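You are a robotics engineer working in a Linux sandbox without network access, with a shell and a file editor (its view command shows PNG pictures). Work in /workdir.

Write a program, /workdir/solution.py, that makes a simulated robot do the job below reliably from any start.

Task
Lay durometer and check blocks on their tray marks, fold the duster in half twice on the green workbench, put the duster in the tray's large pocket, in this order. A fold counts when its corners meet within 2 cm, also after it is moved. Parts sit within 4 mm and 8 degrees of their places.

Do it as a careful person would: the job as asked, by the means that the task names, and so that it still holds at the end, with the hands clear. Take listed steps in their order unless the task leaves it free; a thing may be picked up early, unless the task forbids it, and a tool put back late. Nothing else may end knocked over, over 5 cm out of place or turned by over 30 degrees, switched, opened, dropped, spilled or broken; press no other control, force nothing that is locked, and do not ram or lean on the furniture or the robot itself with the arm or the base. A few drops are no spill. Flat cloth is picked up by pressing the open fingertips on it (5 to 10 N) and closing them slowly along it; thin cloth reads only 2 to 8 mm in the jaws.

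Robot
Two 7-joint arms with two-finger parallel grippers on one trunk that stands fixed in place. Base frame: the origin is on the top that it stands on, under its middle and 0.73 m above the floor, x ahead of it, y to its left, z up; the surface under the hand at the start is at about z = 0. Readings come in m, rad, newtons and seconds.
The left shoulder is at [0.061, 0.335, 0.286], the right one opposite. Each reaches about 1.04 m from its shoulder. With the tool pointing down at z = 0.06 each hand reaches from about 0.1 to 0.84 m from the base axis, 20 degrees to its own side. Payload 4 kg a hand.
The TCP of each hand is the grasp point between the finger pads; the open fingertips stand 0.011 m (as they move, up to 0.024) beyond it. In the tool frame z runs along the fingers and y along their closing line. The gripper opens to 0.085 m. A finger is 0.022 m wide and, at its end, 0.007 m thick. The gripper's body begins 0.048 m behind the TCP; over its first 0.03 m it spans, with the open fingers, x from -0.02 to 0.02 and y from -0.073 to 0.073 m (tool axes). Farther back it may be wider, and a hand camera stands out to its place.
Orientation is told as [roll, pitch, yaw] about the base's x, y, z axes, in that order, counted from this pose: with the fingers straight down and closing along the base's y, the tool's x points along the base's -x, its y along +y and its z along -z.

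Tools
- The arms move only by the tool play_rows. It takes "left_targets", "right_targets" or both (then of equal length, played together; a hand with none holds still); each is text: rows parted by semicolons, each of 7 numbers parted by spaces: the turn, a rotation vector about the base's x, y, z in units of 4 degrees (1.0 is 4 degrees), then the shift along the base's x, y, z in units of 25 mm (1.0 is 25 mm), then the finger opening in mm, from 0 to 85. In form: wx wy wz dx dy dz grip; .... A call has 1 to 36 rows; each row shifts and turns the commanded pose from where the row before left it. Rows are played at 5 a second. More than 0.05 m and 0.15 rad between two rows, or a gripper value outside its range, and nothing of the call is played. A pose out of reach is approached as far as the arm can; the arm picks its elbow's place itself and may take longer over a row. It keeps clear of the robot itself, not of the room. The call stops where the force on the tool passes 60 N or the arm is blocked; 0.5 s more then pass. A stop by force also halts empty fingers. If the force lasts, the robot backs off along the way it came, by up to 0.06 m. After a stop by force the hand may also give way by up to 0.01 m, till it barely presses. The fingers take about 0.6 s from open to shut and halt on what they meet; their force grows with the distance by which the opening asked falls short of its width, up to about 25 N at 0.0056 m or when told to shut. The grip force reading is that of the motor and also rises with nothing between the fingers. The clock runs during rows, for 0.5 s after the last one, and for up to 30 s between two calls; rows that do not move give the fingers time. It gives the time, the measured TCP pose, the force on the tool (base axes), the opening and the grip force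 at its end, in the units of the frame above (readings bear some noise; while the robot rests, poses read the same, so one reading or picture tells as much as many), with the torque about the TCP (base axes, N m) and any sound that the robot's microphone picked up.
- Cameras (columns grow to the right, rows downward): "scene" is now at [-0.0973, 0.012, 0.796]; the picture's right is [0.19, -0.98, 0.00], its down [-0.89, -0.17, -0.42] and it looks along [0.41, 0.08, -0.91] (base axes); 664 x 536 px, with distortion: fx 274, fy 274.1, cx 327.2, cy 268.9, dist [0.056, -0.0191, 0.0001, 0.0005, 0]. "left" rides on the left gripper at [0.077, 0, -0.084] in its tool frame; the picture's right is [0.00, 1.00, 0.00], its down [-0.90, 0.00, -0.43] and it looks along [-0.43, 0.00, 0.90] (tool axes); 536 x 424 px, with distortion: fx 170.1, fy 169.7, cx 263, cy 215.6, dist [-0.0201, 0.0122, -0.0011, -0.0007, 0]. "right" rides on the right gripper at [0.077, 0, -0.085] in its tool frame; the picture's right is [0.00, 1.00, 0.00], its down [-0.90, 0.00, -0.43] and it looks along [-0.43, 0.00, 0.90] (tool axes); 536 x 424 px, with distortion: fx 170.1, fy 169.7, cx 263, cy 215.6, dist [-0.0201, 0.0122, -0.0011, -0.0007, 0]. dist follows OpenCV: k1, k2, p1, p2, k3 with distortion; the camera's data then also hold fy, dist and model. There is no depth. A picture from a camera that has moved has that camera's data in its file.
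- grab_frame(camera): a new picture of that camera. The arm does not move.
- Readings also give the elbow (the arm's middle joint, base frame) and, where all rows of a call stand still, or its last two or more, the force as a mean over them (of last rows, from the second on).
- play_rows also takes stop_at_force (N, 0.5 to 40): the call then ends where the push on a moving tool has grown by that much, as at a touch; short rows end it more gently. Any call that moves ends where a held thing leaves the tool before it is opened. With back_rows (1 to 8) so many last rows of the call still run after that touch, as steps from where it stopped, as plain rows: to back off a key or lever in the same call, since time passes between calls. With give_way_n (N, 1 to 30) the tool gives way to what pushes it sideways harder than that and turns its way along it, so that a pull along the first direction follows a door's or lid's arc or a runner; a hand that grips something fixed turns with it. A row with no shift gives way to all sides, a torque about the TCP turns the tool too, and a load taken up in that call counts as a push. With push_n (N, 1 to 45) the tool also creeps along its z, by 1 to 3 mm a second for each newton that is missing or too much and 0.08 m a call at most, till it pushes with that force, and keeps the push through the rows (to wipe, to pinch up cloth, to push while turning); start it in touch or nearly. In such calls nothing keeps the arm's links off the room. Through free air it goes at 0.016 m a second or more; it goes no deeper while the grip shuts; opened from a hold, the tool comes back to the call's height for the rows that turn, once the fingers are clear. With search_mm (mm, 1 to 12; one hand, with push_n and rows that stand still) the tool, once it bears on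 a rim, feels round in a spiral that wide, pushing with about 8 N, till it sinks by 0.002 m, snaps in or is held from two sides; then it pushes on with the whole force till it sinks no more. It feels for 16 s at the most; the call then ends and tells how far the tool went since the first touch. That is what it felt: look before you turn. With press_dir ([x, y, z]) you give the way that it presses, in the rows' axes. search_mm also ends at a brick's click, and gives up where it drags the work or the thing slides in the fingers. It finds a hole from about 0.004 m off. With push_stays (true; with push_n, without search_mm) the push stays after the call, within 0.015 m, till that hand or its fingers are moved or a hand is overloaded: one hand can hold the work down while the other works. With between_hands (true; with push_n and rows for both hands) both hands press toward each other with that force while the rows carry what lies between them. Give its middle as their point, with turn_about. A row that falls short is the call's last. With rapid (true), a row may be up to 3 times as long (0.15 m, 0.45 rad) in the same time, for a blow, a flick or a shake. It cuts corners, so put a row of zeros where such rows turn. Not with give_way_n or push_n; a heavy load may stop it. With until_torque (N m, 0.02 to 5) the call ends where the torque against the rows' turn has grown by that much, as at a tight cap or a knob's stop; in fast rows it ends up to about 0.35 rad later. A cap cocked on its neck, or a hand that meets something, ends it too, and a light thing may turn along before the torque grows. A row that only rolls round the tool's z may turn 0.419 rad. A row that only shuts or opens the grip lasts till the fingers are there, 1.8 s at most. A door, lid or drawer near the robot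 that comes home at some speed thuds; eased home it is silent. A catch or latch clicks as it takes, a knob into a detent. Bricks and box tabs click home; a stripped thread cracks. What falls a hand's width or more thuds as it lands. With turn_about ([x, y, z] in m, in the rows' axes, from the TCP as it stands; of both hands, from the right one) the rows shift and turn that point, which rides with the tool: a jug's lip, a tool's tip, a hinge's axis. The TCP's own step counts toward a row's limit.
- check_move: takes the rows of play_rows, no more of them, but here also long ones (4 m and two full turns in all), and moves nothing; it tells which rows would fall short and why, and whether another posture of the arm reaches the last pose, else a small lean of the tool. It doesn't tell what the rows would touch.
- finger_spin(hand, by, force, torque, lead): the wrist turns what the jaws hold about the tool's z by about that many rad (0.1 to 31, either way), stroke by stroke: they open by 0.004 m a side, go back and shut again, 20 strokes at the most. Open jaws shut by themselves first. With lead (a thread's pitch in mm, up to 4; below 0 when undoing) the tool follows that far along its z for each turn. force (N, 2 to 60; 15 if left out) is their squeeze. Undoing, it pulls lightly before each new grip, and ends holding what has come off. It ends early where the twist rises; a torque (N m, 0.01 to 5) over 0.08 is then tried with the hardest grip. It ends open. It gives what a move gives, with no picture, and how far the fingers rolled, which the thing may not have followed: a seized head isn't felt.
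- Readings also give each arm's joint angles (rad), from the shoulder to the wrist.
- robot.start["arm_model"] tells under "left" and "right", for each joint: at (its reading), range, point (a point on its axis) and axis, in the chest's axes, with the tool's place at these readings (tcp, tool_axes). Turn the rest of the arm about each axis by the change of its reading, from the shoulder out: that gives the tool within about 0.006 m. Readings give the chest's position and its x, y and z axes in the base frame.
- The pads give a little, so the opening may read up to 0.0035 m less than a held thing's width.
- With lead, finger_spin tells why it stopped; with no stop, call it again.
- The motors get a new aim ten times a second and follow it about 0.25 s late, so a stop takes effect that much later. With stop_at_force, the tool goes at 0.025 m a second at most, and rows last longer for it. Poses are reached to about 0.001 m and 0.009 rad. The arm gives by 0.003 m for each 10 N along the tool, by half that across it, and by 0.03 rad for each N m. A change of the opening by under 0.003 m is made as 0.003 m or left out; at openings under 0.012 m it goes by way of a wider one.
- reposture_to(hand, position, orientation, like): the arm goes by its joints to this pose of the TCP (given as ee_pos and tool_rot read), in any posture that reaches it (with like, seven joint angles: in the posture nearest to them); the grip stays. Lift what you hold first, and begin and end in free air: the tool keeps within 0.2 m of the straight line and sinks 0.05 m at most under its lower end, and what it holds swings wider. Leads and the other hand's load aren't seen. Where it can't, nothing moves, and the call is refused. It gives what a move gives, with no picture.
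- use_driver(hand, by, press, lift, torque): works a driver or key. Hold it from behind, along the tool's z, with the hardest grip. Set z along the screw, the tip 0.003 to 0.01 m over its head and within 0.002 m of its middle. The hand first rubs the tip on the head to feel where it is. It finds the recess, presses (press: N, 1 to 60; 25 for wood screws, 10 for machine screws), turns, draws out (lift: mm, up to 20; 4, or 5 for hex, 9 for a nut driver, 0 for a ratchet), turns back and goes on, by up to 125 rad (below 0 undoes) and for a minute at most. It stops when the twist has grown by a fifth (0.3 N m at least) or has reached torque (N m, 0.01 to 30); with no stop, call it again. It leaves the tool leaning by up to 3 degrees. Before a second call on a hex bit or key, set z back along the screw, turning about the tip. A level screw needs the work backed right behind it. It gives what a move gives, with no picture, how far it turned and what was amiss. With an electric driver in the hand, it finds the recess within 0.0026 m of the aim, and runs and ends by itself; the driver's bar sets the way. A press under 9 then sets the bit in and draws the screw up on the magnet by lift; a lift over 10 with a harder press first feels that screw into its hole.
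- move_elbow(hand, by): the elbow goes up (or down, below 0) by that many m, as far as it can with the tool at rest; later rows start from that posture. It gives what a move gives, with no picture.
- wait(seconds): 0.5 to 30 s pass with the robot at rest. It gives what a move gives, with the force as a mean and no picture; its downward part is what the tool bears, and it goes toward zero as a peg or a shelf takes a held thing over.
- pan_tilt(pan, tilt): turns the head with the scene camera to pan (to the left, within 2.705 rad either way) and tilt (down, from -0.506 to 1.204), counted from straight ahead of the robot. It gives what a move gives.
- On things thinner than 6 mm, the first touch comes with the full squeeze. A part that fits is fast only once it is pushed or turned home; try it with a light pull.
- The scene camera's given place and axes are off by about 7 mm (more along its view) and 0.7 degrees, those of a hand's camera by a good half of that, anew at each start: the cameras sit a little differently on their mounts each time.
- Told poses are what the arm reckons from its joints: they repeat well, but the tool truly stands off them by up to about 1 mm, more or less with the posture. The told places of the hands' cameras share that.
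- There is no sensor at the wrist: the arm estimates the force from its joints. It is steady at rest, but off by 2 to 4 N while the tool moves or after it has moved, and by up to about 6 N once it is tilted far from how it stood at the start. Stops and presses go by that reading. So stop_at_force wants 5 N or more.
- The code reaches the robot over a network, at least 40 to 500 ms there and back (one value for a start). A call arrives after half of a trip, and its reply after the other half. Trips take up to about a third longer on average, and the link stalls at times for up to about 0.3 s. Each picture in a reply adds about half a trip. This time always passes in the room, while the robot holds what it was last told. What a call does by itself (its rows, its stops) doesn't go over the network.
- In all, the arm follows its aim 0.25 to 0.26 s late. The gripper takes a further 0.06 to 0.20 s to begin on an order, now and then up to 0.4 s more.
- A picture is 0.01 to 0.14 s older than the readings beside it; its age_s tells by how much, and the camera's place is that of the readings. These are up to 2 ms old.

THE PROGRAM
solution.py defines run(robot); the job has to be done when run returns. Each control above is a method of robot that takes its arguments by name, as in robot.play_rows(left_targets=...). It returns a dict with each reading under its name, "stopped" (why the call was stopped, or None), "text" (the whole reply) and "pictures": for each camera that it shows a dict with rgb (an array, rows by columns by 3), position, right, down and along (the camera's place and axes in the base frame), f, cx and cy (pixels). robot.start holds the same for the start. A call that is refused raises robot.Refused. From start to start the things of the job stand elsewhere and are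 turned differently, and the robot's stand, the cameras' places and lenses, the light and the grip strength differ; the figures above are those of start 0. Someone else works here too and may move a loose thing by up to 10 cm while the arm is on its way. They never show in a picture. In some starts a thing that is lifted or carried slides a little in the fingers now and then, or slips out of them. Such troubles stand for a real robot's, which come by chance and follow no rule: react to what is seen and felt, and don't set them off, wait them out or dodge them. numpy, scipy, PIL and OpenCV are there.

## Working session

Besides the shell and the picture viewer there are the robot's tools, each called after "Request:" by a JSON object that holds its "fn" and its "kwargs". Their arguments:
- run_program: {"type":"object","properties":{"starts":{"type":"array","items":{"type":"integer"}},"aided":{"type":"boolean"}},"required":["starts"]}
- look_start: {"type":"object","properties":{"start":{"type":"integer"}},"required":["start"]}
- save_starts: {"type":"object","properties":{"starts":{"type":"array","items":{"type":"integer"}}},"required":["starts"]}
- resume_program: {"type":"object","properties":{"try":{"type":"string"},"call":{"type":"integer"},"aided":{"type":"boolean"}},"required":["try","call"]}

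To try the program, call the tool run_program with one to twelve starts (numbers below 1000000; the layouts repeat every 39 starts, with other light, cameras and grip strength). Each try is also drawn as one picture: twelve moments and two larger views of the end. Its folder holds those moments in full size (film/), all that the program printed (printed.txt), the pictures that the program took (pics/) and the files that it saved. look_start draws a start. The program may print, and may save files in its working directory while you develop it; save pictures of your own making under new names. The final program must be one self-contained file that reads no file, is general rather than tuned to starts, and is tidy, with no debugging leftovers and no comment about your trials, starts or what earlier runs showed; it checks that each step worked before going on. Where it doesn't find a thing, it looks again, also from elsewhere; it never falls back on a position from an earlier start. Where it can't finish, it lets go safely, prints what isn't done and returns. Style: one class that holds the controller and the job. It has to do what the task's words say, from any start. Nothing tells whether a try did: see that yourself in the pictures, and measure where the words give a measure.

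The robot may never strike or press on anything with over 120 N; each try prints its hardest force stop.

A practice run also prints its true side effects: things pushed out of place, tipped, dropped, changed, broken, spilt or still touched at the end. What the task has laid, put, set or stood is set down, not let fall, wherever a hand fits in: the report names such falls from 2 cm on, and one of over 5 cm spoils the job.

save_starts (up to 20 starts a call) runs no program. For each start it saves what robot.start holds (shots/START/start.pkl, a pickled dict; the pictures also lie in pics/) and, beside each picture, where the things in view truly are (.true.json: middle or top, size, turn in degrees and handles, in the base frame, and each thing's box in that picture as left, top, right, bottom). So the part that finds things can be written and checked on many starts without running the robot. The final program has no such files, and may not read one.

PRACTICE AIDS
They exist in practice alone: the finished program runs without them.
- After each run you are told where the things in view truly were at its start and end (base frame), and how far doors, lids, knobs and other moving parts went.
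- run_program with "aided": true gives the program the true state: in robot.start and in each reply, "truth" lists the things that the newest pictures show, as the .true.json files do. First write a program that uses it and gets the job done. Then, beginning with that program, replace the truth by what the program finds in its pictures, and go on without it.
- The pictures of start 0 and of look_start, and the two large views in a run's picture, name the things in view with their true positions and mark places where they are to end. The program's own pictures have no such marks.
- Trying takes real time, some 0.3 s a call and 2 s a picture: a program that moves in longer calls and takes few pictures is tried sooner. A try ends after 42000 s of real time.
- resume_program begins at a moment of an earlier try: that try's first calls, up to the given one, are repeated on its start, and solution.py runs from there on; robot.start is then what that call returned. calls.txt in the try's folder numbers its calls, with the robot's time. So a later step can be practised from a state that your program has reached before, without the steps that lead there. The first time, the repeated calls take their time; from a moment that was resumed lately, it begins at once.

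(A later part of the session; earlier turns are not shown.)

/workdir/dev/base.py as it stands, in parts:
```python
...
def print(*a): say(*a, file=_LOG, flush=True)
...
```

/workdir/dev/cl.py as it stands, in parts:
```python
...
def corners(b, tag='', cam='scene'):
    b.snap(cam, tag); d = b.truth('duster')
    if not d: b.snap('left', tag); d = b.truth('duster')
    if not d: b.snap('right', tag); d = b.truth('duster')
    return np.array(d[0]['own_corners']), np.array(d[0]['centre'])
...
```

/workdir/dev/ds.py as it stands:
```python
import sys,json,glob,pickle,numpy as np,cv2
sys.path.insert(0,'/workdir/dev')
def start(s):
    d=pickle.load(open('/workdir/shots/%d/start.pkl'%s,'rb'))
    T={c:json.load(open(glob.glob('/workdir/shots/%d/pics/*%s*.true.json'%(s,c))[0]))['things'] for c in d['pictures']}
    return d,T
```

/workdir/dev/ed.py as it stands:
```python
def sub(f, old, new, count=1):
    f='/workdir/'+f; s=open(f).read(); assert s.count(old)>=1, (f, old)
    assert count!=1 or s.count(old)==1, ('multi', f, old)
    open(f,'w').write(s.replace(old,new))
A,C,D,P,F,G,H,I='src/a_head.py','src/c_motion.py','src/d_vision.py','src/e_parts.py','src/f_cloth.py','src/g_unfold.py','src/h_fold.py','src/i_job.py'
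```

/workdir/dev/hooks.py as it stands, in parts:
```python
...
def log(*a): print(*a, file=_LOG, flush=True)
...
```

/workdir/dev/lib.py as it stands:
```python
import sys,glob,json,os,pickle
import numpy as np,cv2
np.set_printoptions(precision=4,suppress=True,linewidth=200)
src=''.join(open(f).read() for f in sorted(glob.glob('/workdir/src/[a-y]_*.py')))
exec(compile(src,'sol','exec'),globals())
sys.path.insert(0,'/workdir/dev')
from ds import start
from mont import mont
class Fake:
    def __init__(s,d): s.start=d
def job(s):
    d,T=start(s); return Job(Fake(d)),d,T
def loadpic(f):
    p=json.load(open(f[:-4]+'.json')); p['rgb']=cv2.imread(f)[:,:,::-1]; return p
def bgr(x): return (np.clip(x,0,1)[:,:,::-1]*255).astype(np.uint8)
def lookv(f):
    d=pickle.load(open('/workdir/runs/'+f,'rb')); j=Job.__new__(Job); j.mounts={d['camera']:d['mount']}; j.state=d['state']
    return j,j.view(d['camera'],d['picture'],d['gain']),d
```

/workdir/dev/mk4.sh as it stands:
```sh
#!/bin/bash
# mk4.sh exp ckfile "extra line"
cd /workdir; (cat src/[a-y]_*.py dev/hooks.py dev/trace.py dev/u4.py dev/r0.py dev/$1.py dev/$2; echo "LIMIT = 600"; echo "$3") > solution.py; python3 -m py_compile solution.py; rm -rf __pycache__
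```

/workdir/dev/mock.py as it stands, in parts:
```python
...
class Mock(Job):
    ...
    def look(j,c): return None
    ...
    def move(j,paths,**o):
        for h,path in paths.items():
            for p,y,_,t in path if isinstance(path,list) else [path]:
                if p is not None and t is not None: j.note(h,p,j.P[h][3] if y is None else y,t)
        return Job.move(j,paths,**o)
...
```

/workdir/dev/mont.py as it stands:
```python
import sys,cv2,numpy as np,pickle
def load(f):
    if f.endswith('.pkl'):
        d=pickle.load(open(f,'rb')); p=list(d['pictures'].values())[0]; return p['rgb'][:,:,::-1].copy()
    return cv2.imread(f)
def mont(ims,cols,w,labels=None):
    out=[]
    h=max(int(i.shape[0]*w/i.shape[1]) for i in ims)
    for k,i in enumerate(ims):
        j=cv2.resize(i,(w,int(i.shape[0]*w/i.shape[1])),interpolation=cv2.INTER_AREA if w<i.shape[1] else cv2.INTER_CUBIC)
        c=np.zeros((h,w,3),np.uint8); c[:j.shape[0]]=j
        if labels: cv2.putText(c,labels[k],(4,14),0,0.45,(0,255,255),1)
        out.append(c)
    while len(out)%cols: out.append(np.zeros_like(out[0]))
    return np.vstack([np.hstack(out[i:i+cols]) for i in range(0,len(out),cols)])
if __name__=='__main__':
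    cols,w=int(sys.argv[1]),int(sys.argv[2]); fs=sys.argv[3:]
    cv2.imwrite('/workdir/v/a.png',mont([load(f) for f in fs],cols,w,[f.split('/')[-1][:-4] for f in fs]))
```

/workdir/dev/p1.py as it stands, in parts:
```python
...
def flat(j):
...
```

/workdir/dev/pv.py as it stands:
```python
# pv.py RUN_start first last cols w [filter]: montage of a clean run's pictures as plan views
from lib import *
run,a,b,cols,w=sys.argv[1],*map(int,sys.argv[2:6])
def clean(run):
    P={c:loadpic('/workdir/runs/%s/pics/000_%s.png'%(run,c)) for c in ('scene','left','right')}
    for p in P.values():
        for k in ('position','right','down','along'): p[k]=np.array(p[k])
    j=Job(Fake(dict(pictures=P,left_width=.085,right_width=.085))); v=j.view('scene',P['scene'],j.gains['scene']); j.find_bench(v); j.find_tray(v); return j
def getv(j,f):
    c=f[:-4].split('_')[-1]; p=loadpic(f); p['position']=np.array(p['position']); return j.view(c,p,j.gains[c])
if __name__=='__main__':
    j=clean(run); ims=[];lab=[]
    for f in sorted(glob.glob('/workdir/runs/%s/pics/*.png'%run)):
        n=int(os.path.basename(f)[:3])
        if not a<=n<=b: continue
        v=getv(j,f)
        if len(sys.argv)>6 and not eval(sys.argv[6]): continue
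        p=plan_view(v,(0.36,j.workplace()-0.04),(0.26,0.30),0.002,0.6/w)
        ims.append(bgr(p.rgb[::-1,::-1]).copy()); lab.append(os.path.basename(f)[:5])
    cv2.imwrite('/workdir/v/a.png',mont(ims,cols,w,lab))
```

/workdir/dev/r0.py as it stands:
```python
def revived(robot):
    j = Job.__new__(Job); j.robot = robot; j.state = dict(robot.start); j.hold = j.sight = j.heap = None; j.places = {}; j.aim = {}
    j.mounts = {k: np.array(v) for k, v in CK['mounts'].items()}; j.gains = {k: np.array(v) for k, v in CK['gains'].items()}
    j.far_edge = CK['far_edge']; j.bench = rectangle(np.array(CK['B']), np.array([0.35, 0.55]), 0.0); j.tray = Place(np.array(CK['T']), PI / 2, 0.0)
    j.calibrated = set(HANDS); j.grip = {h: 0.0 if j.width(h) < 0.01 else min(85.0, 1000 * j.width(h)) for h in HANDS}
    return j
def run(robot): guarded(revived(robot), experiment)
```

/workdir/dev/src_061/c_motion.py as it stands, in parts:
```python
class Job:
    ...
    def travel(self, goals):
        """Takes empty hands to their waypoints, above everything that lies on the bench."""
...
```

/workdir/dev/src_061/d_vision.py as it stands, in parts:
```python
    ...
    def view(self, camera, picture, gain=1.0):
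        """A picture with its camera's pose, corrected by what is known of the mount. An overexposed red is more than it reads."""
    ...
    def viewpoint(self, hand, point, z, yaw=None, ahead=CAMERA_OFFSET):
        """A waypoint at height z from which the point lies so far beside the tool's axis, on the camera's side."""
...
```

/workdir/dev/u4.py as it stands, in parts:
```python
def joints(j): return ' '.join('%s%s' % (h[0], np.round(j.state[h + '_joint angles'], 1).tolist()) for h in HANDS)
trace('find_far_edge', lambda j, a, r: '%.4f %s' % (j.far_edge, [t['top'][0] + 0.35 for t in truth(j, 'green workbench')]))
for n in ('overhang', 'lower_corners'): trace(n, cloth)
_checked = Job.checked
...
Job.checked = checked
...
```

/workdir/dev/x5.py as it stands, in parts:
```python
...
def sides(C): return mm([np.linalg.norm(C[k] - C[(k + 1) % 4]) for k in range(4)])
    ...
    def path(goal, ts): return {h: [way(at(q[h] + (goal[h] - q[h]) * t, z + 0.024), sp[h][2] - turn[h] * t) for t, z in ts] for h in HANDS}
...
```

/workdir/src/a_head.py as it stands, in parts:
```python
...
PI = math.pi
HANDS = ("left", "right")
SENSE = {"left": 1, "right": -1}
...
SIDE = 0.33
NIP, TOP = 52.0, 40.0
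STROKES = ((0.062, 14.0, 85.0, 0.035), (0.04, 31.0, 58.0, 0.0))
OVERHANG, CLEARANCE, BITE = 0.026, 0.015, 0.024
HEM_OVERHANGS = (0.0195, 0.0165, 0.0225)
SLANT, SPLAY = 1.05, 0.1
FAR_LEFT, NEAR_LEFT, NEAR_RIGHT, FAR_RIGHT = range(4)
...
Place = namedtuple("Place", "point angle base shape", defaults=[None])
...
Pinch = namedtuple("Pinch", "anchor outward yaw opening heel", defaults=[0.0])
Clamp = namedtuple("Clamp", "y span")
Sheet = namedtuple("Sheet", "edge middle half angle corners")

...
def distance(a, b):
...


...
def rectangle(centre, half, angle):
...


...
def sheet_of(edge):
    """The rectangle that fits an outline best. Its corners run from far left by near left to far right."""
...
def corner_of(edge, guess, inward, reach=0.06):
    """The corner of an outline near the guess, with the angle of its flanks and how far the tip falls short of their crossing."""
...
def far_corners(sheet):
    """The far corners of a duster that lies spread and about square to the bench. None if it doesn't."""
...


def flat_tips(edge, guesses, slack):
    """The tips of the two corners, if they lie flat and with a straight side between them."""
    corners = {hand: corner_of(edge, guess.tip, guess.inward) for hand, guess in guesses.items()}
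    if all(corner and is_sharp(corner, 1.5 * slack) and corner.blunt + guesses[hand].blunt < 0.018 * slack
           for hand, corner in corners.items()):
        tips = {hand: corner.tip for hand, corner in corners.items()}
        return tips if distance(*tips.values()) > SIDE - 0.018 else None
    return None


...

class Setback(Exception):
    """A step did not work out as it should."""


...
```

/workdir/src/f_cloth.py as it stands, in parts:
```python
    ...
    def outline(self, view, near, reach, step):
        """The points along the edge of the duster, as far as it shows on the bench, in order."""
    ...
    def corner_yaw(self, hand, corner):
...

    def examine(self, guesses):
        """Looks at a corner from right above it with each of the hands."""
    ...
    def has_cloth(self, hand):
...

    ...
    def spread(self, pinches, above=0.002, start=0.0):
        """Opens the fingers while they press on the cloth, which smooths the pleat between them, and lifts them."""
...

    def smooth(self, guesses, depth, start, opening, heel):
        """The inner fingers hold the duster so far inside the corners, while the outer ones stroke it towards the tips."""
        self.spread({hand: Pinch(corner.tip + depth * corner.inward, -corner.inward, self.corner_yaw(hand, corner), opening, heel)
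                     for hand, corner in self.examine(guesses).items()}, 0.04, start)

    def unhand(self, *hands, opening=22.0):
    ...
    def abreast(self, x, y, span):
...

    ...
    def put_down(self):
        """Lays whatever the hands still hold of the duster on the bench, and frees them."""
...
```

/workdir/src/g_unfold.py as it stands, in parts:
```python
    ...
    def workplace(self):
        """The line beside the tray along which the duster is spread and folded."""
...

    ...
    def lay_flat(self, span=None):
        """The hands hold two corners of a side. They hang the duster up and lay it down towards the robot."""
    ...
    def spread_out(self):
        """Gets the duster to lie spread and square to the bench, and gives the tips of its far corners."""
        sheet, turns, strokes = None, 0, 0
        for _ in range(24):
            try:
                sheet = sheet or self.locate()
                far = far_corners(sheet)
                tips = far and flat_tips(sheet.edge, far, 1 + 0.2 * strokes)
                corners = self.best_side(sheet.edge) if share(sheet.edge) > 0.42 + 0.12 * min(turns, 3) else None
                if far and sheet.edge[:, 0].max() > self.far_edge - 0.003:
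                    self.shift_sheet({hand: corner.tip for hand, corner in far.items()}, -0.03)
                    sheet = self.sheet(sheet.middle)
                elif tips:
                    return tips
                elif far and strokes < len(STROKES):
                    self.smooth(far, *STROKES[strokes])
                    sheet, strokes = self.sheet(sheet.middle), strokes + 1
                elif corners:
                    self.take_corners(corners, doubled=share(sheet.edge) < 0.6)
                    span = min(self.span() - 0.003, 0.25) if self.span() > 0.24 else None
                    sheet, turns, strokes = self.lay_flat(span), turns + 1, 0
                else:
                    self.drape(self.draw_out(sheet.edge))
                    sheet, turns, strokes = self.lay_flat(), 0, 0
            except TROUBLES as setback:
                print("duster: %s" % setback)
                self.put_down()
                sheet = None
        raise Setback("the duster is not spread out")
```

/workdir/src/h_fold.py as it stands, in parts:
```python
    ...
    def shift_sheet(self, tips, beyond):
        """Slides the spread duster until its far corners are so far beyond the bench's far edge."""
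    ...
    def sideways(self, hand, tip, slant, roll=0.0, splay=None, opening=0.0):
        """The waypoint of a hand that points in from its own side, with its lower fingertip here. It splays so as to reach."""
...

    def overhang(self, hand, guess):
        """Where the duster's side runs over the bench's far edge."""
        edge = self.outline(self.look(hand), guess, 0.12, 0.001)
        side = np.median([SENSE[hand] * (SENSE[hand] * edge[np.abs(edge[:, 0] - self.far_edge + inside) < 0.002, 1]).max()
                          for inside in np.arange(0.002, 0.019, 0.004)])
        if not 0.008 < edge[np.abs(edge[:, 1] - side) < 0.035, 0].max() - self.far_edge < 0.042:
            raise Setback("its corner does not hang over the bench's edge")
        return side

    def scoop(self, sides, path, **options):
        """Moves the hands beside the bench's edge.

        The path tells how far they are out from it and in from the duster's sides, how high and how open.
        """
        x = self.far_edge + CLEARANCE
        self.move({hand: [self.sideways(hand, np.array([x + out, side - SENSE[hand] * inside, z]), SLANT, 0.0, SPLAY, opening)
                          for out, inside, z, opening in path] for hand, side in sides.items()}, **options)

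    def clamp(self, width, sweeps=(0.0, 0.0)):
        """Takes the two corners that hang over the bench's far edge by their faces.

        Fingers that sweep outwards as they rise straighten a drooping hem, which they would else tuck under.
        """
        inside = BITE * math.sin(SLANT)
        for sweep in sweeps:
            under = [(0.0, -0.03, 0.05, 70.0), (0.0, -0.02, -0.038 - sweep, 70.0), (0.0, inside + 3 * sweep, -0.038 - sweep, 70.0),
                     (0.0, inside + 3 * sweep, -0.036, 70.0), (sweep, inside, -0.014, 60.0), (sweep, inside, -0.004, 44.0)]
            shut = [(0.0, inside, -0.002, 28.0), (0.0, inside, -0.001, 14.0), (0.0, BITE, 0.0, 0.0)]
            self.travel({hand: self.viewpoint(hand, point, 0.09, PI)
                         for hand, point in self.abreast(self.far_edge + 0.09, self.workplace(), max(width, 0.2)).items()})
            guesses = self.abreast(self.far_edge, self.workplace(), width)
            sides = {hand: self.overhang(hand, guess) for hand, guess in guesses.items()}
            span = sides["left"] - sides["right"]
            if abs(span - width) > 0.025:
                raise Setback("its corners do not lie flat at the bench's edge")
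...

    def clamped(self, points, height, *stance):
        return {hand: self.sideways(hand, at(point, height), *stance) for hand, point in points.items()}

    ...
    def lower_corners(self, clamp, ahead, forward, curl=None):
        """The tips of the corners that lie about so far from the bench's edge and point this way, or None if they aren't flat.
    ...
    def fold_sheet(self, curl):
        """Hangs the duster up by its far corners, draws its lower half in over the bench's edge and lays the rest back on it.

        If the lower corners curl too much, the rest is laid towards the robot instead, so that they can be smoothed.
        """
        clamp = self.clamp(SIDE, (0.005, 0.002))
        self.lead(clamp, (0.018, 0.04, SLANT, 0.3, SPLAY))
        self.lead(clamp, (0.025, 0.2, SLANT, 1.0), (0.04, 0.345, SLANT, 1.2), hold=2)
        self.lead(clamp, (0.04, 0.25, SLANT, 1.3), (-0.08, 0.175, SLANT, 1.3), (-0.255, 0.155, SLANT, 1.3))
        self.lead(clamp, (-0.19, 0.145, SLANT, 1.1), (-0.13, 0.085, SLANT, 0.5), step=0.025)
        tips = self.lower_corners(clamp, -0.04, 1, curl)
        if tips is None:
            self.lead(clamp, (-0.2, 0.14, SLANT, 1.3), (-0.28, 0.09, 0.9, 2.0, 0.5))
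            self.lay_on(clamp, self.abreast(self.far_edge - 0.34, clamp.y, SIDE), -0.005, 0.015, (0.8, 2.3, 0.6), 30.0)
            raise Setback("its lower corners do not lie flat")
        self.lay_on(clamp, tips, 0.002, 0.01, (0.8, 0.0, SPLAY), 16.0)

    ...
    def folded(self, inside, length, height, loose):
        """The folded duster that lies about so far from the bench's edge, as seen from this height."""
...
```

```bash
cd /workdir/dev; cat > /tmp/e1.py <<'EOF'
from ed import *
s=open('/workdir/'+H).read()
a=s.index("    def overhang(self, hand, guess):"); b=s.index("    def clamped(self, points")
new='''    def overhang(self, hand, guess):
        """Where the duster's side runs over the bench's far edge, and whether its corner curls up, so that it looks short."""
        edge = self.outline(self.look(hand), guess, 0.12, 0.001)
        side = np.median([SENSE[hand] * (SENSE[hand] * edge[np.abs(edge[:, 0] - self.far_edge + inside) < 0.002, 1]).max()
                          for inside in np.arange(0.002, 0.019, 0.004)])
        corner, hem = (edge[np.abs(edge[:, 1] - side) < band, 0].max() - self.far_edge for band in (0.012, 0.035))
        if not 0.008 < hem < 0.042:
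            raise Setback("its corner does not hang over the bench's edge")
        return Flank(side, corner < min(0.008, hem - 0.006))

    def scoop(self, flanks, paths, **options):
        """Moves the hands beside the bench's edge, on paths that count from there and from the duster's sides."""
        x = self.far_edge + CLEARANCE
        self.move({hand: [self.sideways(hand, np.array([x + out, flank.y - SENSE[hand] * inside, z]), SLANT, 0.0, SPLAY, opening)
                          for out, inside, z, opening in paths[hand]] for hand, flank in flanks.items()}, **options)

    def clamp(self, width, sweeps=(0.0, 0.0)):
        """Takes the two corners that hang over the bench's far edge by their faces."""
        for sweep in sweeps:
            self.travel({hand: self.viewpoint(hand, point, 0.09, PI)
                         for hand, point in self.abreast(self.far_edge + 0.09, self.workplace(), max(width, 0.2)).items()})
            guesses = self.abreast(self.far_edge, self.workplace(), width)
            flanks = {hand: self.overhang(hand, guess) for hand, guess in guesses.items()}
            span = flanks["left"].y - flanks["right"].y
            if abs(span - width) > 0.025:
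                raise Setback("its corners do not lie flat at the bench's edge")
            paths = {hand: clamp_path(sweep, flank.curled) for hand, flank in flanks.items()}
            self.scoop(flanks, paths, step=[0.045, 0.03, 0.02] + [0.007] * 6, hold=2)
            if all(self.has_cloth(hand) for hand in HANDS):
                return Clamp(flanks["left"].y - span / 2, span - 2 * BITE - 0.003)
            self.scoop(flanks, {hand: path[-4::-1] for hand, path in paths.items()}, step=0.02)
        raise Setback("its corners were not caught")

'''
open('/workdir/'+H,'w').write(s[:a]+new+s[b:])
sub(A,'Clamp = namedtuple("Clamp", "y span")\n','Flank = namedtuple("Flank", "y curled")\nClamp = namedtuple("Clamp", "y span")\n')
sub(A,'class Setback(Exception):','''def clamp_path(sweep, curled):
    """How a hand comes onto a corner: how far its lower fingertip is out from the bench, in from the side and up, and the opening.

    Fingers that sweep outwards as they rise straighten a drooping hem, which they would else tuck under. They would fold
    over a corner that curls up, so there the lower finger stays down until the upper one has pressed the corner flat.
    """
    inside, low = BITE * math.sin(SLANT), -0.038 - sweep
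    if curled:
        return [(0.0, -0.03, 0.05, 70.0), (0.0, -0.02, -0.031, 70.0), (0.0, 0.011, -0.031, 70.0), (0.0, inside, -0.02, 44.0),
                (0.002, inside, -0.016, 28.0), (0.005, inside, -0.01, 14.0), (0.005, BITE, 0.0, 0.0)]
    return [(0.0, -0.03, 0.05, 70.0), (0.0, -0.02, low, 70.0), (0.0, inside + 3 * sweep, low, 70.0),
            (0.0, inside + 3 * sweep, -0.036, 70.0), (sweep, inside, -0.014, 60.0), (sweep, inside, -0.004, 44.0),
            (0.0, inside, -0.002, 28.0), (0.0, inside, -0.001, 14.0), (0.0, BITE, 0.0, 0.0)]


class Setback(Exception):''')
sub(H,"self.lower_corners(clamp, -0.04, 1, curl)","self.lower_corners(clamp, -0.05, 1, curl)")
EOF
python3 /tmp/e1.py; cd /workdir; dev/mk4.sh r6 ck1022.txt ""
```

```text
Traceback (most recent call last):
  File "/tmp/e1.py", line 1, in <module>
    from ed import *
ModuleNotFoundError: No module named 'ed'
```

Request:
{"fn": "resume_program", "kwargs": {"try": "061_start1022", "call": 253, "aided": true}}

```text
start 1022: the program ran to its end; ended at 557 s after 21 calls; force stops 0; side effects: none; picture: runs/067_start1022/film.png
truly, at the start (base frame, m): dial durometer middle [0.414, -0.071, 0.012], turned -19.0 degrees; check block middle [0.142, -0.119, 0.01], turned -116.0 degrees; check block middle [0.343, -0.361, 0.01], turned -8.0 degrees; check block middle [0.326, -0.256, 0.01], turned 65.0 degrees; duster middle [0.306, 0.076, 0.019], its own corners [[0.373, 0.022, 0.011], [0.369, 0.17, 0.022], [0.337, 0.142, 0.01], [0.275, -0.035, 0.001]], 27% lying open; green workbench top [0.17, 0.133, 0.0], turned 90.0 degrees; tray's large pocket top [0.267, 0.395, 0.008], turned 90.0 degrees; wooden kit tray middle [0.31, 0.395, 0.015], turned 90.0 degrees
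truly, at the end (base frame, m): dial durometer middle [0.417, 0.339, 0.023], turned 89.0 degrees; check block middle [0.416, 0.415, 0.021], turned 90.0 degrees; check block middle [0.417, 0.454, 0.021], turned 90.0 degrees; check block middle [0.416, 0.49, 0.021], turned 90.0 degrees; duster middle [0.393, -0.023, 0.002], its own corners [[0.469, -0.183, 0.008], [0.447, 0.121, 0.017], [0.474, 0.138, 0.005], [0.466, -0.183, 0.007]], 51% lying open; green workbench top [0.17, 0.133, 0.0], turned 90.0 degrees; tray's large pocket top [0.267, 0.395, 0.008], turned 90.0 degrees; wooden kit tray middle [0.31, 0.395, 0.015], turned 90.0 degrees
                         ~~~~~~~~^^^^^^^^^^^^^^^^^^^^^^^^^^^^^^^^^
  File "solution.py", line 1630, in checked
    raise Setback("its corners do not meet")
<run_path>.Setback: its corners do not meet
```

```bash
cd /workdir/dev; PYTHONPATH=/workdir/dev python3 /tmp/e1.py && cd /workdir && dev/mk4.sh r6 ck1022.txt "" && grep -c clamp_path solution.py
```

```text
2
```

Request:
{"fn": "resume_program", "kwargs": {"try": "061_start1022", "call": 253, "aided": true}}

```text
start 1022: the program ran to its end; ended at 647 s after 57 calls; force stops 0; side effects: none; picture: runs/068_start1022/film.png
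truly, at the start (base frame, m): dial durometer middle [0.414, -0.071, 0.012], turned -19.0 degrees; check block middle [0.142, -0.119, 0.01], turned -116.0 degrees; check block middle [0.343, -0.361, 0.01], turned -8.0 degrees; check block middle [0.326, -0.256, 0.01], turned 65.0 degrees; duster middle [0.306, 0.076, 0.019], its own corners [[0.373, 0.022, 0.011], [0.369, 0.17, 0.022], [0.337, 0.142, 0.01], [0.275, -0.035, 0.001]], 27% lying open; green workbench top [0.17, 0.133, 0.0], turned 90.0 degrees; tray's large pocket top [0.267, 0.395, 0.008], turned 90.0 degrees; wooden kit tray middle [0.31, 0.395, 0.015], turned 90.0 degrees
truly, at the end (base frame, m): dial durometer middle [0.417, 0.339, 0.023], turned 89.0 degrees; check block middle [0.416, 0.415, 0.021], turned 90.0 degrees; check block middle [0.417, 0.454, 0.021], turned 90.0 degrees; check block middle [0.416, 0.49, 0.021], turned 90.0 degrees; duster middle [0.267, 0.39, 0.013], its own corners [[0.338, 0.469, 0.017], [0.336, 0.474, 0.017], [0.34, 0.47, 0.017], [0.335, 0.467, 0.019]], 26% lying open; green workbench top [0.17, 0.133, 0.0], turned 90.0 degrees; tray's large pocket top [0.267, 0.395, 0.008], turned 90.0 degrees; wooden kit tray middle [0.31, 0.395, 0.015], turned 90.0 degrees
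```

```bash
cd /workdir; cat runs/068_start1022/log.txt | cut -c1-260
```

```text
521 sheet [[0.32, -0.03]] -> S((292 -43) (275 329) a-3 b(16 10 43 8) E0.81) view1 (421 -208 3) (422 98 24) (173 62 21) (201 -125 6) open 0.8 top 0.029 gaps  max 0
529 shift_sheet [{l:[0.439, 0.113] r:[0.42, -0.215]} 0.0195] -> None 
531 overhang [left [0.52, 0.135]] -> [0.1300 True] view2 (537 -187 -7) (531 120 21) (222 112 1) (313 -117 6) open 0.81 top 0.026
531 overhang [right [0.52, -0.195]] -> [-0.1940 False] view3 (537 -187 -7) (531 120 21) (222 112 1) (313 -117 6) open 0.81 top 0.026
537 clamp [0.3300 [0.0050 0.0020]] -> [-0.0320 0.2730] l(541 126 12) w1.7 F[0, -3, -3] r(536 -190 12) w1.7 F[-3, -1, -4]
537 peek clamped view4 (532 -188 12) (538 129 13) (227 114 1) (318 -114 5) open 0.8 top 0.026  gaps  max 0 l(541 126 12) w1.7 F[0, -3, -3] r(536 -190 12) w1.7 F[-3, -1, -4]
   lead l(539 125 52) w1.7 F[0, -2, -2] r(539 -188 53) w1.7 F[-3, -2, -5] q7 1.3 0.4
   lead l(561 125 358) w1.7 F[1, -3, -2] r(561 -188 357) w1.7 F[-3, -1, -7] q7 1.5 0.8
   lead l(268 124 168) w1.7 F[1, -4, -2] r(266 -188 168) w1.7 F[-2, -1, -4] q7 2.6 0.8
   lead l(391 124 98) w1.7 F[0, -1, 0] r(392 -188 98) w1.7 F[-4, -2, -4] q7 1.8 0.5
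547 lower_corners [[-0.0320 0.2730] -0.0500 1 0.0120] -> {l:[0.461, 0.136] r:[0.46, -0.182]} view6 (387 -188 95) (388 128 97) (458 134 7) (458 -179 1) open 0.54 top 0.097
550 peek landed view7 (453 -173 27) (456 132 30) (462 136 7) (461 -184 7) open 0.51 top 0.03  gaps 21(6 4 -23) 30(8 -11 -20) max 24 l(460 129 28) w1.7 F[0, -2, -1] r(459 -174 29) w1.7 F[-2, -2, -3]
553 lay_on [[-0.0320 0.2730] {l:[0.461, 0.136] r:[0.46, -0.182]} 0.0020 0.0100 [0.8000 0.0000 0.1000] 16.0000] -> None 
553 fold_sheet [0.0120] -> None 
557 checked S((382 -25) (164 337) a-1 b(10 1 1 10) E0.51) crease 2.1 view8 (464 -179 7) (455 136 20) (462 136 7) (461 -183 7) open 0.51 top 0.02  gaps 21(7 0 -13) 30(-3 -4 0) max 14
571 overhang [left [0.52, 0.053]] -> [0.0525 False] view9 (532 54 2) (215 39 20) (214 46 7) (536 48 -1) open 0.51 top 0.02
571 overhang [right [0.52, -0.112]] -> [-0.1095 False] view10 (532 54 2) (215 39 20) (214 46 7) (536 48 -1) open 0.51 top 0.02
577 clamp [0.1650] -> [-0.0285 0.1110] l(537 49 13) w2.0 F[-1, -3, 0] r(537 -106 16) w2.0 F[-2, 0, 4]
577 peek clamped view11 (532 52 14) (216 39 21) (214 46 7) (535 51 13) open 0.5 top 0.023  gaps 21(-2 7 -14) 30(3 -1 -1) max 15 l(537 49 13) w2.0 F[-1, -3, 0] r(537 -106 16) w2.0 F[-2, 0, 4]
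   lead l(286 40 98) w2.0 F[0, -6, -1] r(286 -98 97) w2.0 F[-1, 4, -4] q7 2.8 1.3
582 lower_corners [[-0.0285 0.1110] -0.3040 -1] -> {l:[0.215, 0.045] r:[0.208, -0.111]} view13 (294 45 95) (217 40 21) (216 47 7) (287 41 99) open 0.29 top 0.103
584 peek landed view14 (243 36 33) (215 40 22) (215 48 7) (234 32 34) open 0.25 top 0.036  gaps 10(-28 4 -11) 20(-28 12 -26) 21(0 8 -15) 30(-9 -4 1) 31(19 -8 12) 32(19 -16 27) max 40 l(233 32 33) w2.3 F[1, -5, 4] r(227 -99 33) w2.0 F[0, 3, 1]
587 lay_on [[-0.0285 0.1110] {l:[0.215, 0.045] r:[0.208, -0.111]} -0.0110 0.0110 [0.6500 2.4000 0.5000] 30.0000] -> None 
587 fold_strip [] -> None 
reposture right [-1.655, 0.897, -1.646, 1.813, 0.895, 1.477, 0.92] [-0.159, 0.333, 0.833, 1.861, -0.284, 1.073, 2.173] 7.0
601 part [view15 durometer P(424.4 348.0 a0.0 z11)] -> P(416.2 337.4 a88.3 z11) err [-0.8 -1.6] yaw -0.7 z 0.023 tilt 0
601 part [view15 blue P(424.4 500.0 a0.0 z11)] -> P(415.9 490.1 a90.0 z11) err [-0.1  0.1] yaw 0.0 z 0.021 tilt 0
601 find_tray_by_parts [] -> None P(309.1 392.8 a90.1 z0)[[0.31, 0.395, 0.015]]
605 checked S((285 -32) (166 169) a-5 b(1 6 2 4) E0.26) crease 4.1 view16 (221 55 15) (212 49 15) (215 53 6) (225 50 22) open 0.26 top 0.022  gaps 10(-9 -6 0) 20(-6 -2 -9) 21(3 4 -9) 30(4 -5 7) 31(13 1 7) 32(10 -3 16) max 19
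619 overhang [left [0.52, 0.053]] -> [0.0535 False] view17 (543 44 7) (538 52 8) (539 48 -4) (539 39 16) open 0.27 top 0.016
619 overhang [right [0.52, -0.112]] -> [-0.1145 False] view18 (543 44 7) (538 52 8) (539 48 -4) (539 39 16) open 0.27 top 0.016
625 clamp [0.1650] -> [-0.0305 0.1170] l(537 50 14) w5.6 F[0, -2, 2] r(537 -109 16) w3.6 F[-5, -1, 4]
625 peek clamped view19 (542 43 9) (538 49 11) (539 46 9) (540 42 9) open 0.27 top 0.018  gaps 10(-4 6 2) 20(-3 3 0) 21(1 -3 -2) 30(-2 -1 0) 31(2 -7 -2) 32(1 -4 0) max 7 l(537 50 14) w5.6 F[0, -2, 2] r(537 -109 16) w3.6 F[-5, -1, 4]
   lead l(480 42 217) w2.6 F[0, -7, -2] r(480 -102 216) w3.3 F[-2, 4, -5] q7 1.6 1.5
   lead l(171 464 236) w2.6 F[0, -8, -2] r(174 320 238) w3.3 F[-2, 4, -4] q7 2.7 0.8
   lead l(242 463 118) w2.6 F[0, -6, -2] r(243 322 119) w3.3 F[-2, 3, -4] q7 2.2 0.7
636 peek landed view20 (336 457 36) (330 461 40) (333 459 37) (334 456 35) open 0.24 top 0.044  gaps 10(-6 4 4) 20(-3 2 1) 21(3 -2 -3) 30(-2 -1 -1) 31(4 -5 -5) 32(1 -3 -2) max 8 l(330 461 42) w3.3 F[-1, -6, 4] r(333 324 42) w3.6 F[-2, 3, -2]
639 lay_on [[0.3927 0.1170] {l:[0.349, 0.475] r:[0.349, 0.31]} 0.0180 0.0200 [0.5500 0.0000 0.1000] 24.0000] -> None 
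reposture right [0.08, 0.473, 1.237, 1.866, -0.487, 1.157, -0.51] [-0.11, 0.351, 0.899, 1.859, -0.307, 1.08, -0.712] 1.6999999999999318
647 outline_in_tray [view21] -> E0.26 view21 (338 469 17) (336 474 17) (340 470 17) (335 467 19) open 0.26 top 0.028 gaps 10(-2 5 0) 20(2 1 0) 21(4 -4 0) 30(-3 -2 2) 31(-1 -7 2) 32(-5 -3 2) max 7 S((260 386) (169 167) a3 b(6 5 10 5) E0.26) out -0.011
647 checked S((260 386) (169 167) a3 b(6 5 10 5) E0.26) crease 2.3 view21 (338 469 17) (336 474 17) (340 470 17) (335 467 19) open 0.26 top 0.028  gaps 10(-2 5 0) 20(2 1 0) 21(4 -4 0) 30(-3 -2 2) 31(-1 -7 2) 32(-5 -3 2) max 7
647 lift_in [] -> None 
done 646.8 901.9041821956635
```

```bash
cd /workdir/dev; cat t83.py; cat > t89.py <<'EOF'
# rectangle corners against pointed tips and truth, for spread sheets of dev runs
from lib import *
import re
for run in sorted(glob.glob('/workdir/runs/05[1-4]_start*')+glob.glob('/workdir/runs/06[2-6]_start*')):
    if not os.path.exists(run+'/log.txt'): continue
    L=open(run+'/log.txt').read()
    for m in re.finditer(r' sheet \[.*?-> S\(\((\S+) (\S+)\).*?E(\S+)\) view(\d+)',L):
        if float(m[3])<.78: continue
        near=np.array([float(m[1]),float(m[2])])/1000; k=int(m[4])
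        d=pickle.load(open(run+'/look_%03d.pkl'%k,'rb'))
        B=[t for t in d['truth'] if t['name']=='green workbench']; D=[t for t in d['truth'] if t['name']=='duster']
        if not D or not B: continue
        j=Job.__new__(Job); j.mounts={'right':d['mount']}; j.bench=rectangle(np.array(B[0]['top'][:2]),np.array([.35,.55]),0.); j.tray=Place(np.array(B[0]['top'][:2])+(.14,.262),PI/2,0.)
        v=j.view('right',d['picture'],d['gain']); s=sheet_of(j.outline(v,near,.32,.0015)); far=far_corners(s)
        if not far: print(run[-13:],k,'not far',m[3]); continue
        tips=flat_tips(s.edge,far,1); C=np.array(D[0]['own_corners']); out=[]
        for h,g in far.items():
            c=C[distance(C,g.tip).argmin()]; q=corner_of(s.edge,g.tip,g.inward)
            out.append('rect %s b%2.0f | tip %s a%3.0f b%2.0f z%2.0f'%((1000*(g.tip-c[:2])).round().astype(int),1000*g.blunt,(1000*(q.tip-c[:2])).round().astype(int),math.degrees(q.angle),1000*q.blunt,1000*c[2]))
        print(run[-13:],k,'OK ' if tips else 'rej',' || '.join(out))
EOF
python3 t89.py
```

```text
import sys
A=sys.argv[1:]; sys.argv=['','x','0','0','0','0']
from pv import *
ims=[];lab=[]
for run in A:
    j=clean(run); fs=sorted(glob.glob('/workdir/runs/%s/pics/*right.png'%run))
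    for f in fs:
        v=getv(j,f)
        if not(.36<v.place[2]<.39) or int(os.path.basename(f)[:3])<100: continue
        try: e=j.outline(v,v.place[:2]-(.02,0),.32,.0015)
        except Setback: continue
        s=sheet_of(e)
        if share(e)<.75: continue
        cs=[corner_of(e,c.tip,c.inward) for c in s.corners[::3]]
        print(run,os.path.basename(f),'share %.2f ang %.2f'%(share(e),s.angle),(2000*s.half).round(),[round(1000*c.blunt) for c in s.corners],[c and (round(c.angle-PI/2,2),round(1000*c.blunt)) for c in cs],far_tips(s) is not None)
        p=plan_view(v,s.middle,.2,.001,.001); ims.append(bgr(p.rgb[::-1,::-1]).copy()); lab.append(run[9:]+' '+os.path.basename(f)[:5]+(' ok' if far_tips(s) else ''))
cv2.imwrite('/workdir/v/a.png',mont(ims,6,320,lab))
/052_start114 64 rej rect [12 -4] b16 | tip [  5 -18] a104 b 1 z 1 || rect [-8 -3] b 2 | tip [0 4] a 93 b 6 z 1
/052_start114 69 rej rect [8 3] b10 | tip [-1 -2] a 92 b 8 z 1 || rect [ 16 -18] b15 | tip [ 5 -9] a104 b 8 z27
s/052_start40 107 OK  rect [2 0] b 3 | tip [-1 -2] a 92 b 1 z 1 || rect [ 3 -6] b 6 | tip [0 0] a 90 b 6 z 1
s/052_start40 118 OK  rect [-9 -6] b 2 | tip [-4 -7] a 85 b 4 z-53 || rect [ 16 -13] b 5 | tip [ 13 -10] a 90 b 4 z-59
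s/052_start40 127 OK  rect [1 1] b 2 | tip [ 0 -1] a 89 b 1 z 7 || rect [ 4 -4] b 5 | tip [2 0] a 93 b 4 z 5
s/052_start40 147 rej rect [ 3 -1] b 1 | tip [2 1] a 91 b 1 z10 || rect [ 14 -13] b13 | tip [ 3 -6] a 97 b 5 z11
s/052_start58 48 not far 0.80
s/052_start58 51 not far 0.81
s/052_start58 55 OK  rect [4 1] b 7 | tip [-3 -1] a 97 b 6 z 1 || rect [0 0] b 4 | tip [-2  3] a 94 b 4 z 2
s/052_start58 75 OK  rect [-1  4] b 6 | tip [-5 -1] a 93 b 4 z 1 || rect [2 1] b 5 | tip [-1  5] a 93 b 3 z 1
s/052_start58 86 OK  rect [-9  1] b 1 | tip [-6  1] a 89 b 3 z-49 || rect [18 -6] b11 | tip [ 6 -4] a 92 b 3 z-68
s/052_start58 96 OK  rect [0 3] b 5 | tip [-4 -1] a 93 b 5 z 1 || rect [3 4] b 3 | tip [-1  5] a 95 b 1 z 1
s/052_start81 52 OK  rect [ 4 -2] b 2 | tip [ 1 -2] a 88 b 3 z 1 || rect [2 0] b 1 | tip [ 3 -1] a 92 b 2 z 5
s/052_start86 61 OK  rect [3 4] b 9 | tip [-3 -3] a 95 b 4 z 1 || rect [ 4 -2] b 1 | tip [ 4 -4] a 88 b 3 z17
s/052_start86 87 OK  rect [-1  6] b 9 | tip [-4 -3] a 99 b 3 z 1 || rect [  8 -13] b 9 | tip [ 2 -6] a 94 b 6 z12
s/052_start86 92 OK  rect [1 7] b 5 | tip [0 2] a 89 b 5 z-31 || rect [-10 -11] b 2 | tip [-12  -9] a 89 b 5 z-25
/053_start114 71 not far 0.80
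/053_start114 74 not far 0.84
/053_start114 78 not far 0.87
/053_start114 81 OK  rect [ 4 -1] b 3 | tip [1 1] a100 b 6 z 7 || rect [ 2 -3] b 5 | tip [0 1] a 90 b 6 z 1
s/053_start43 49 OK  rect [10  3] b10 | tip [ 0 -2] a 91 b 4 z 1 || rect [4 8] b 3 | tip [ 1 -3] a 88 b 5 z 8
s/053_start58 58 OK  rect [ 0 -1] b 3 | tip [-3  2] a 90 b 2 z 4 || rect [12 11] b 6 | tip [2 6] a 90 b 7 z 1
s/053_start86 60 OK  rect [4 0] b 8 | tip [-1 -6] a 93 b 5 z 1 || rect [-3 -1] b 1 | tip [-2 -2] a 92 b 1 z 1
s/053_start86 75 OK  rect [ 5 -7] b 6 | tip [-2 -5] a 94 b 3 z 1 || rect [ 2 -1] b 2 | tip [-1 -2] a 89 b 2 z 1
/054_start120 51 not far 0.82
/054_start120 54 rej rect [16 12] b11 | tip [4 8] a 89 b13 z26 || rect [ -2 -12] b12 | tip [-4  1] a 98 b 4 z 1
/054_start120 57 OK  rect [4 1] b 8 | tip [-3 -3] a 97 b 5 z 2 || rect [ 3 -2] b 6 | tip [-3 -1] a 97 b 3 z 3
/054_start120 64 OK  rect [0 4] b 4 | tip [-1  0] a 87 b 5 z-32 || rect [-3 -9] b 2 | tip [-3 -7] a 92 b 5 z-31
/054_start120 65 OK  rect [ 7 -2] b 9 | tip [-3 -3] a 93 b 4 z 1 || rect [-3 -8] b 7 | tip [-3  0] a 93 b 6 z 2
/054_start127 64 OK  rect [0 1] b 7 | tip [-5 -5] a 93 b 4 z 1 || rect [ 1 -8] b 6 | tip [-1 -3] a 88 b 8 z 9
/054_start141 49 OK  rect [ 1 -4] b 5 | tip [-2 -6] a 92 b 2 z 1 || rect [-2 -2] b 1 | tip [-3 -2] a 92 b 1 z 1
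/054_start141 87 rej rect [14  4] b14 | tip [-1  1] a 94 b 6 z11 || rect [-4 -1] b 2 | tip [-3 -4] a 85 b 5 z 1
/054_start141 90 rej rect [ 0 -1] b 5 | tip [-3 -5] a 97 b 3 z 1 || rect [  8 -22] b17 | tip [-3 -9] a101 b 6 z11
/054_start141 93 rej rect [11  6] b14 | tip [-2 -2] a 94 b10 z 7 || rect [ 0 -8] b 6 | tip [-2 -2] a 93 b 5 z 1
/054_start141 97 rej rect [-3 -1] b 3 | tip [-1 -5] a 92 b 4 z 1 || rect [ 31 -10] b27 | tip [-2 -8] a105 b 6 z11
/054_start141 100 OK  rect [7 2] b 9 | tip [-1 -2] a 94 b 7 z 8 || rect [ 1 -7] b 5 | tip [-2 -3] a 97 b 2 z 1
/054_start141 114 rej rect [8 8] b13 | tip [-3  0] a 95 b 8 z 5 || rect [-2 -4] b 2 | tip [-3 -3] a 89 b 4 z 1
/054_start141 117 rej rect [4 1] b 8 | tip [-3 -4] a 95 b 5 z 1 || rect [ 19 -18] b20 | tip [ -4 -15] a101 b11 z 9
/054_start154 54 OK  rect [ 0 -1] b 2 | tip [-2 -2] a 88 b 3 z 5 || rect [ 3 -8] b 9 | tip [-2 -1] a 93 b 6 z 3
s/054_start20 65 OK  rect [ 2 -1] b 3 | tip [ 0 -2] a 90 b 2 z 1 || rect [8 5] b 1 | tip [ 8 -5] a 87 b 3 z20
s/054_start33 54 not far 0.81
s/054_start33 73 rej rect [17  7] b18 | tip [-1  0] a114 b15 z 1 || rect [-2  2] b 1 | tip [-2  4] a 96 b 2 z 1
s/054_start33 76 rej rect [1 3] b 6 | tip [-3 -1] a 91 b 4 z 1 || rect [  2 -10] b 9 | tip [ 1 -1] a108 b 8 z 7
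062_start1022 1 rej rect [17 15] b16 | tip [ 1 12] a 99 b11 z24 || rect [-1 -7] b 8 | tip [-4  1] a 96 b 4 z 3
062_start1022 4 rej rect [13 14] b10 | tip [ 3 10] a 92 b13 z12 || rect [-10   2] b 1 | tip [-4  2] a 85 b 2 z 2
062_start1022 7 rej rect [12 12] b 9 | tip [ 2 12] a 86 b14 z12 || rect [-8  1] b 1 | tip [-4  2] a 86 b 1 z 2
063_start1022 1 rej rect [17 15] b16 | tip [ 1 12] a 99 b11 z24 || rect [-1 -7] b 8 | tip [-4  1] a 96 b 4 z 3
063_start1022 5 OK  rect [10  9] b 6 | tip [3 9] a 95 b 7 z24 || rect [-4 -8] b 9 | tip [-5  0] a 94 b 3 z 3
063_start1022 8 rej rect [3 0] b 7 | tip [-5 -1] a100 b 2 z 6 || rect [ 7 -8] b14 | tip [-4  1] a 91 b14 z 3
063_start1022 11 OK  rect [ 2 -1] b 6 | tip [-5 -1] a 97 b 1 z 5 || rect [ 5 -2] b 6 | tip [-2  1] a 86 b 8 z 7
063_start1022 14 OK  rect [-3 -4] b 3 | tip [-6 -3] a 97 b 4 z 3 || rect [ 1 -2] b 7 | tip [-4  2] a 91 b 6 z 4
064_start1022 1 rej rect [17 15] b16 | tip [ 1 12] a 99 b11 z24 || rect [-1 -7] b 8 | tip [-4  1] a 96 b 4 z 3
065_start1022 1 rej rect [17 15] b16 | tip [ 1 12] a 99 b11 z24 || rect [-1 -7] b 8 | tip [-4  1] a 96 b 4 z 3
066_start1022 1 rej rect [17 15] b16 | tip [ 1 12] a 99 b11 z24 || rect [-1 -7] b 8 | tip [-4  1] a 96 b 4 z 3
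```

```bash
cd /workdir/dev; cat > /tmp/e2.py <<'EOF'
from ed import *
sub(A,'STROKES = ((0.062, 14.0, 85.0, 0.035), (0.04, 31.0, 58.0, 0.0))\n','')
sub(A,'HEM_OVERHANGS = (0.0195, 0.0165, 0.0225)','HEM_OVERHANGS = (0.021, 0.018, 0.024)')
sub(A,'''    """The tips of the two corners, if they lie flat and with a straight side between them."""''','''    """The tips of the two corners, if they lie flat enough and with a straight side between them."""''')
sub(A,'tips = {hand: corner.tip for hand, corner in corners.items()}\n        return tips if','tips = {hand: (corner.tip + guesses[hand].tip) / 2 for hand, corner in corners.items()}\n        return tips if')
sub(F,'''    def smooth(self, guesses, depth, start, opening, heel):
        """The inner fingers hold the duster so far inside the corners, while the outer ones stroke it towards the tips."""
        self.spread({hand: Pinch(corner.tip + depth * corner.inward, -corner.inward, self.corner_yaw(hand, corner), opening, heel)
                     for hand, corner in self.examine(guesses).items()}, 0.04, start)
''','''    def smooth(self, guesses):
        """The inner fingers hold the duster well inside the corners, while the outer ones stroke it lightly towards the tips."""
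        self.spread({hand: Pinch(corner.tip + 0.062 * corner.inward, -corner.inward, self.corner_yaw(hand, corner), 85.0, 0.035)
                     for hand, corner in self.examine(guesses).items()}, 0.04, 14.0)
''')
sub(G,'sheet, turns, strokes = None, 0, 0','sheet, turns, smoothed = None, 0, False')
sub(G,'flat_tips(sheet.edge, far, 1 + 0.2 * strokes)','flat_tips(sheet.edge, far, 1.7 + 0.1 * turns if smoothed else 1.0)')
sub(G,'''                elif far and strokes < len(STROKES):
                    self.smooth(far, *STROKES[strokes])
                    sheet, strokes = self.sheet(sheet.middle), strokes + 1
''','''                elif far and not smoothed:
                    smoothed = True
                    self.smooth(far)
                    sheet = self.sheet(sheet.middle)
''')
sub(G,'sheet, turns, strokes = self.lay_flat(span), turns + 1, 0','sheet, turns, smoothed = self.lay_flat(span), turns + 1, False')
sub(G,'sheet, turns, strokes = self.lay_flat(), 0, 0','sheet, turns, smoothed = self.lay_flat(), 0, False')
EOF
PYTHONPATH=/workdir/dev python3 /tmp/e2.py; python3 t89.py | grep -c OK
cat > r8.py <<'EOF'
def experiment(j):
    tips = j.spread_out()
    j.shift_sheet(tips, HEM_OVERHANGS[0])
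    try: j.fold_sheet(-1.0)
    except Setback: j.put_down()
    j.shift_sheet(j.spread_out(), HEM_OVERHANGS[1])
    j.fold_sheet(0.014)
    j.folded(0.12, SIDE, 0.2, [FAR_LEFT, FAR_RIGHT])
EOF
cd /workdir; dev/mk4.sh r8 ck1022.txt ""
```

```text
28
```

Request:
{"fn": "resume_program", "kwargs": {"try": "061_start1022", "call": 253, "aided": true}}

```text
start 1022: the program ran to its end; ended at 646 s after 62 calls; force stops 0; side effects: none; picture: runs/069_start1022/film.png
truly, at the start (base frame, m): dial durometer middle [0.414, -0.071, 0.012], turned -19.0 degrees; check block middle [0.142, -0.119, 0.01], turned -116.0 degrees; check block middle [0.343, -0.361, 0.01], turned -8.0 degrees; check block middle [0.326, -0.256, 0.01], turned 65.0 degrees; duster middle [0.306, 0.076, 0.019], its own corners [[0.373, 0.022, 0.011], [0.369, 0.17, 0.022], [0.337, 0.142, 0.01], [0.275, -0.035, 0.001]], 27% lying open; green workbench top [0.17, 0.133, 0.0], turned 90.0 degrees; tray's large pocket top [0.267, 0.395, 0.008], turned 90.0 degrees; wooden kit tray middle [0.31, 0.395, 0.015], turned 90.0 degrees
truly, at the end (base frame, m): dial durometer middle [0.417, 0.339, 0.023], turned 89.0 degrees; check block middle [0.416, 0.415, 0.021], turned 90.0 degrees; check block middle [0.417, 0.454, 0.021], turned 90.0 degrees; check block middle [0.416, 0.49, 0.021], turned 90.0 degrees; duster middle [0.405, -0.03, 0.002], its own corners [[0.492, -0.193, 0.003], [0.5, 0.131, 0.013], [0.472, 0.131, 0.009], [0.462, -0.193, 0.007]], 54% lying open; green workbench top [0.17, 0.133, 0.0], turned 90.0 degrees; tray's large pocket top [0.267, 0.395, 0.008], turned 90.0 degrees; wooden kit tray middle [0.31, 0.395, 0.015], turned 90.0 degrees
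                         ~~~~~~~~^^^^^^^^^^^^^^^^^^^^^^^^^^^^^^^^^
  File "solution.py", line 1638, in checked
    raise Setback("its corners do not meet")
<run_path>.Setback: its corners do not meet
```

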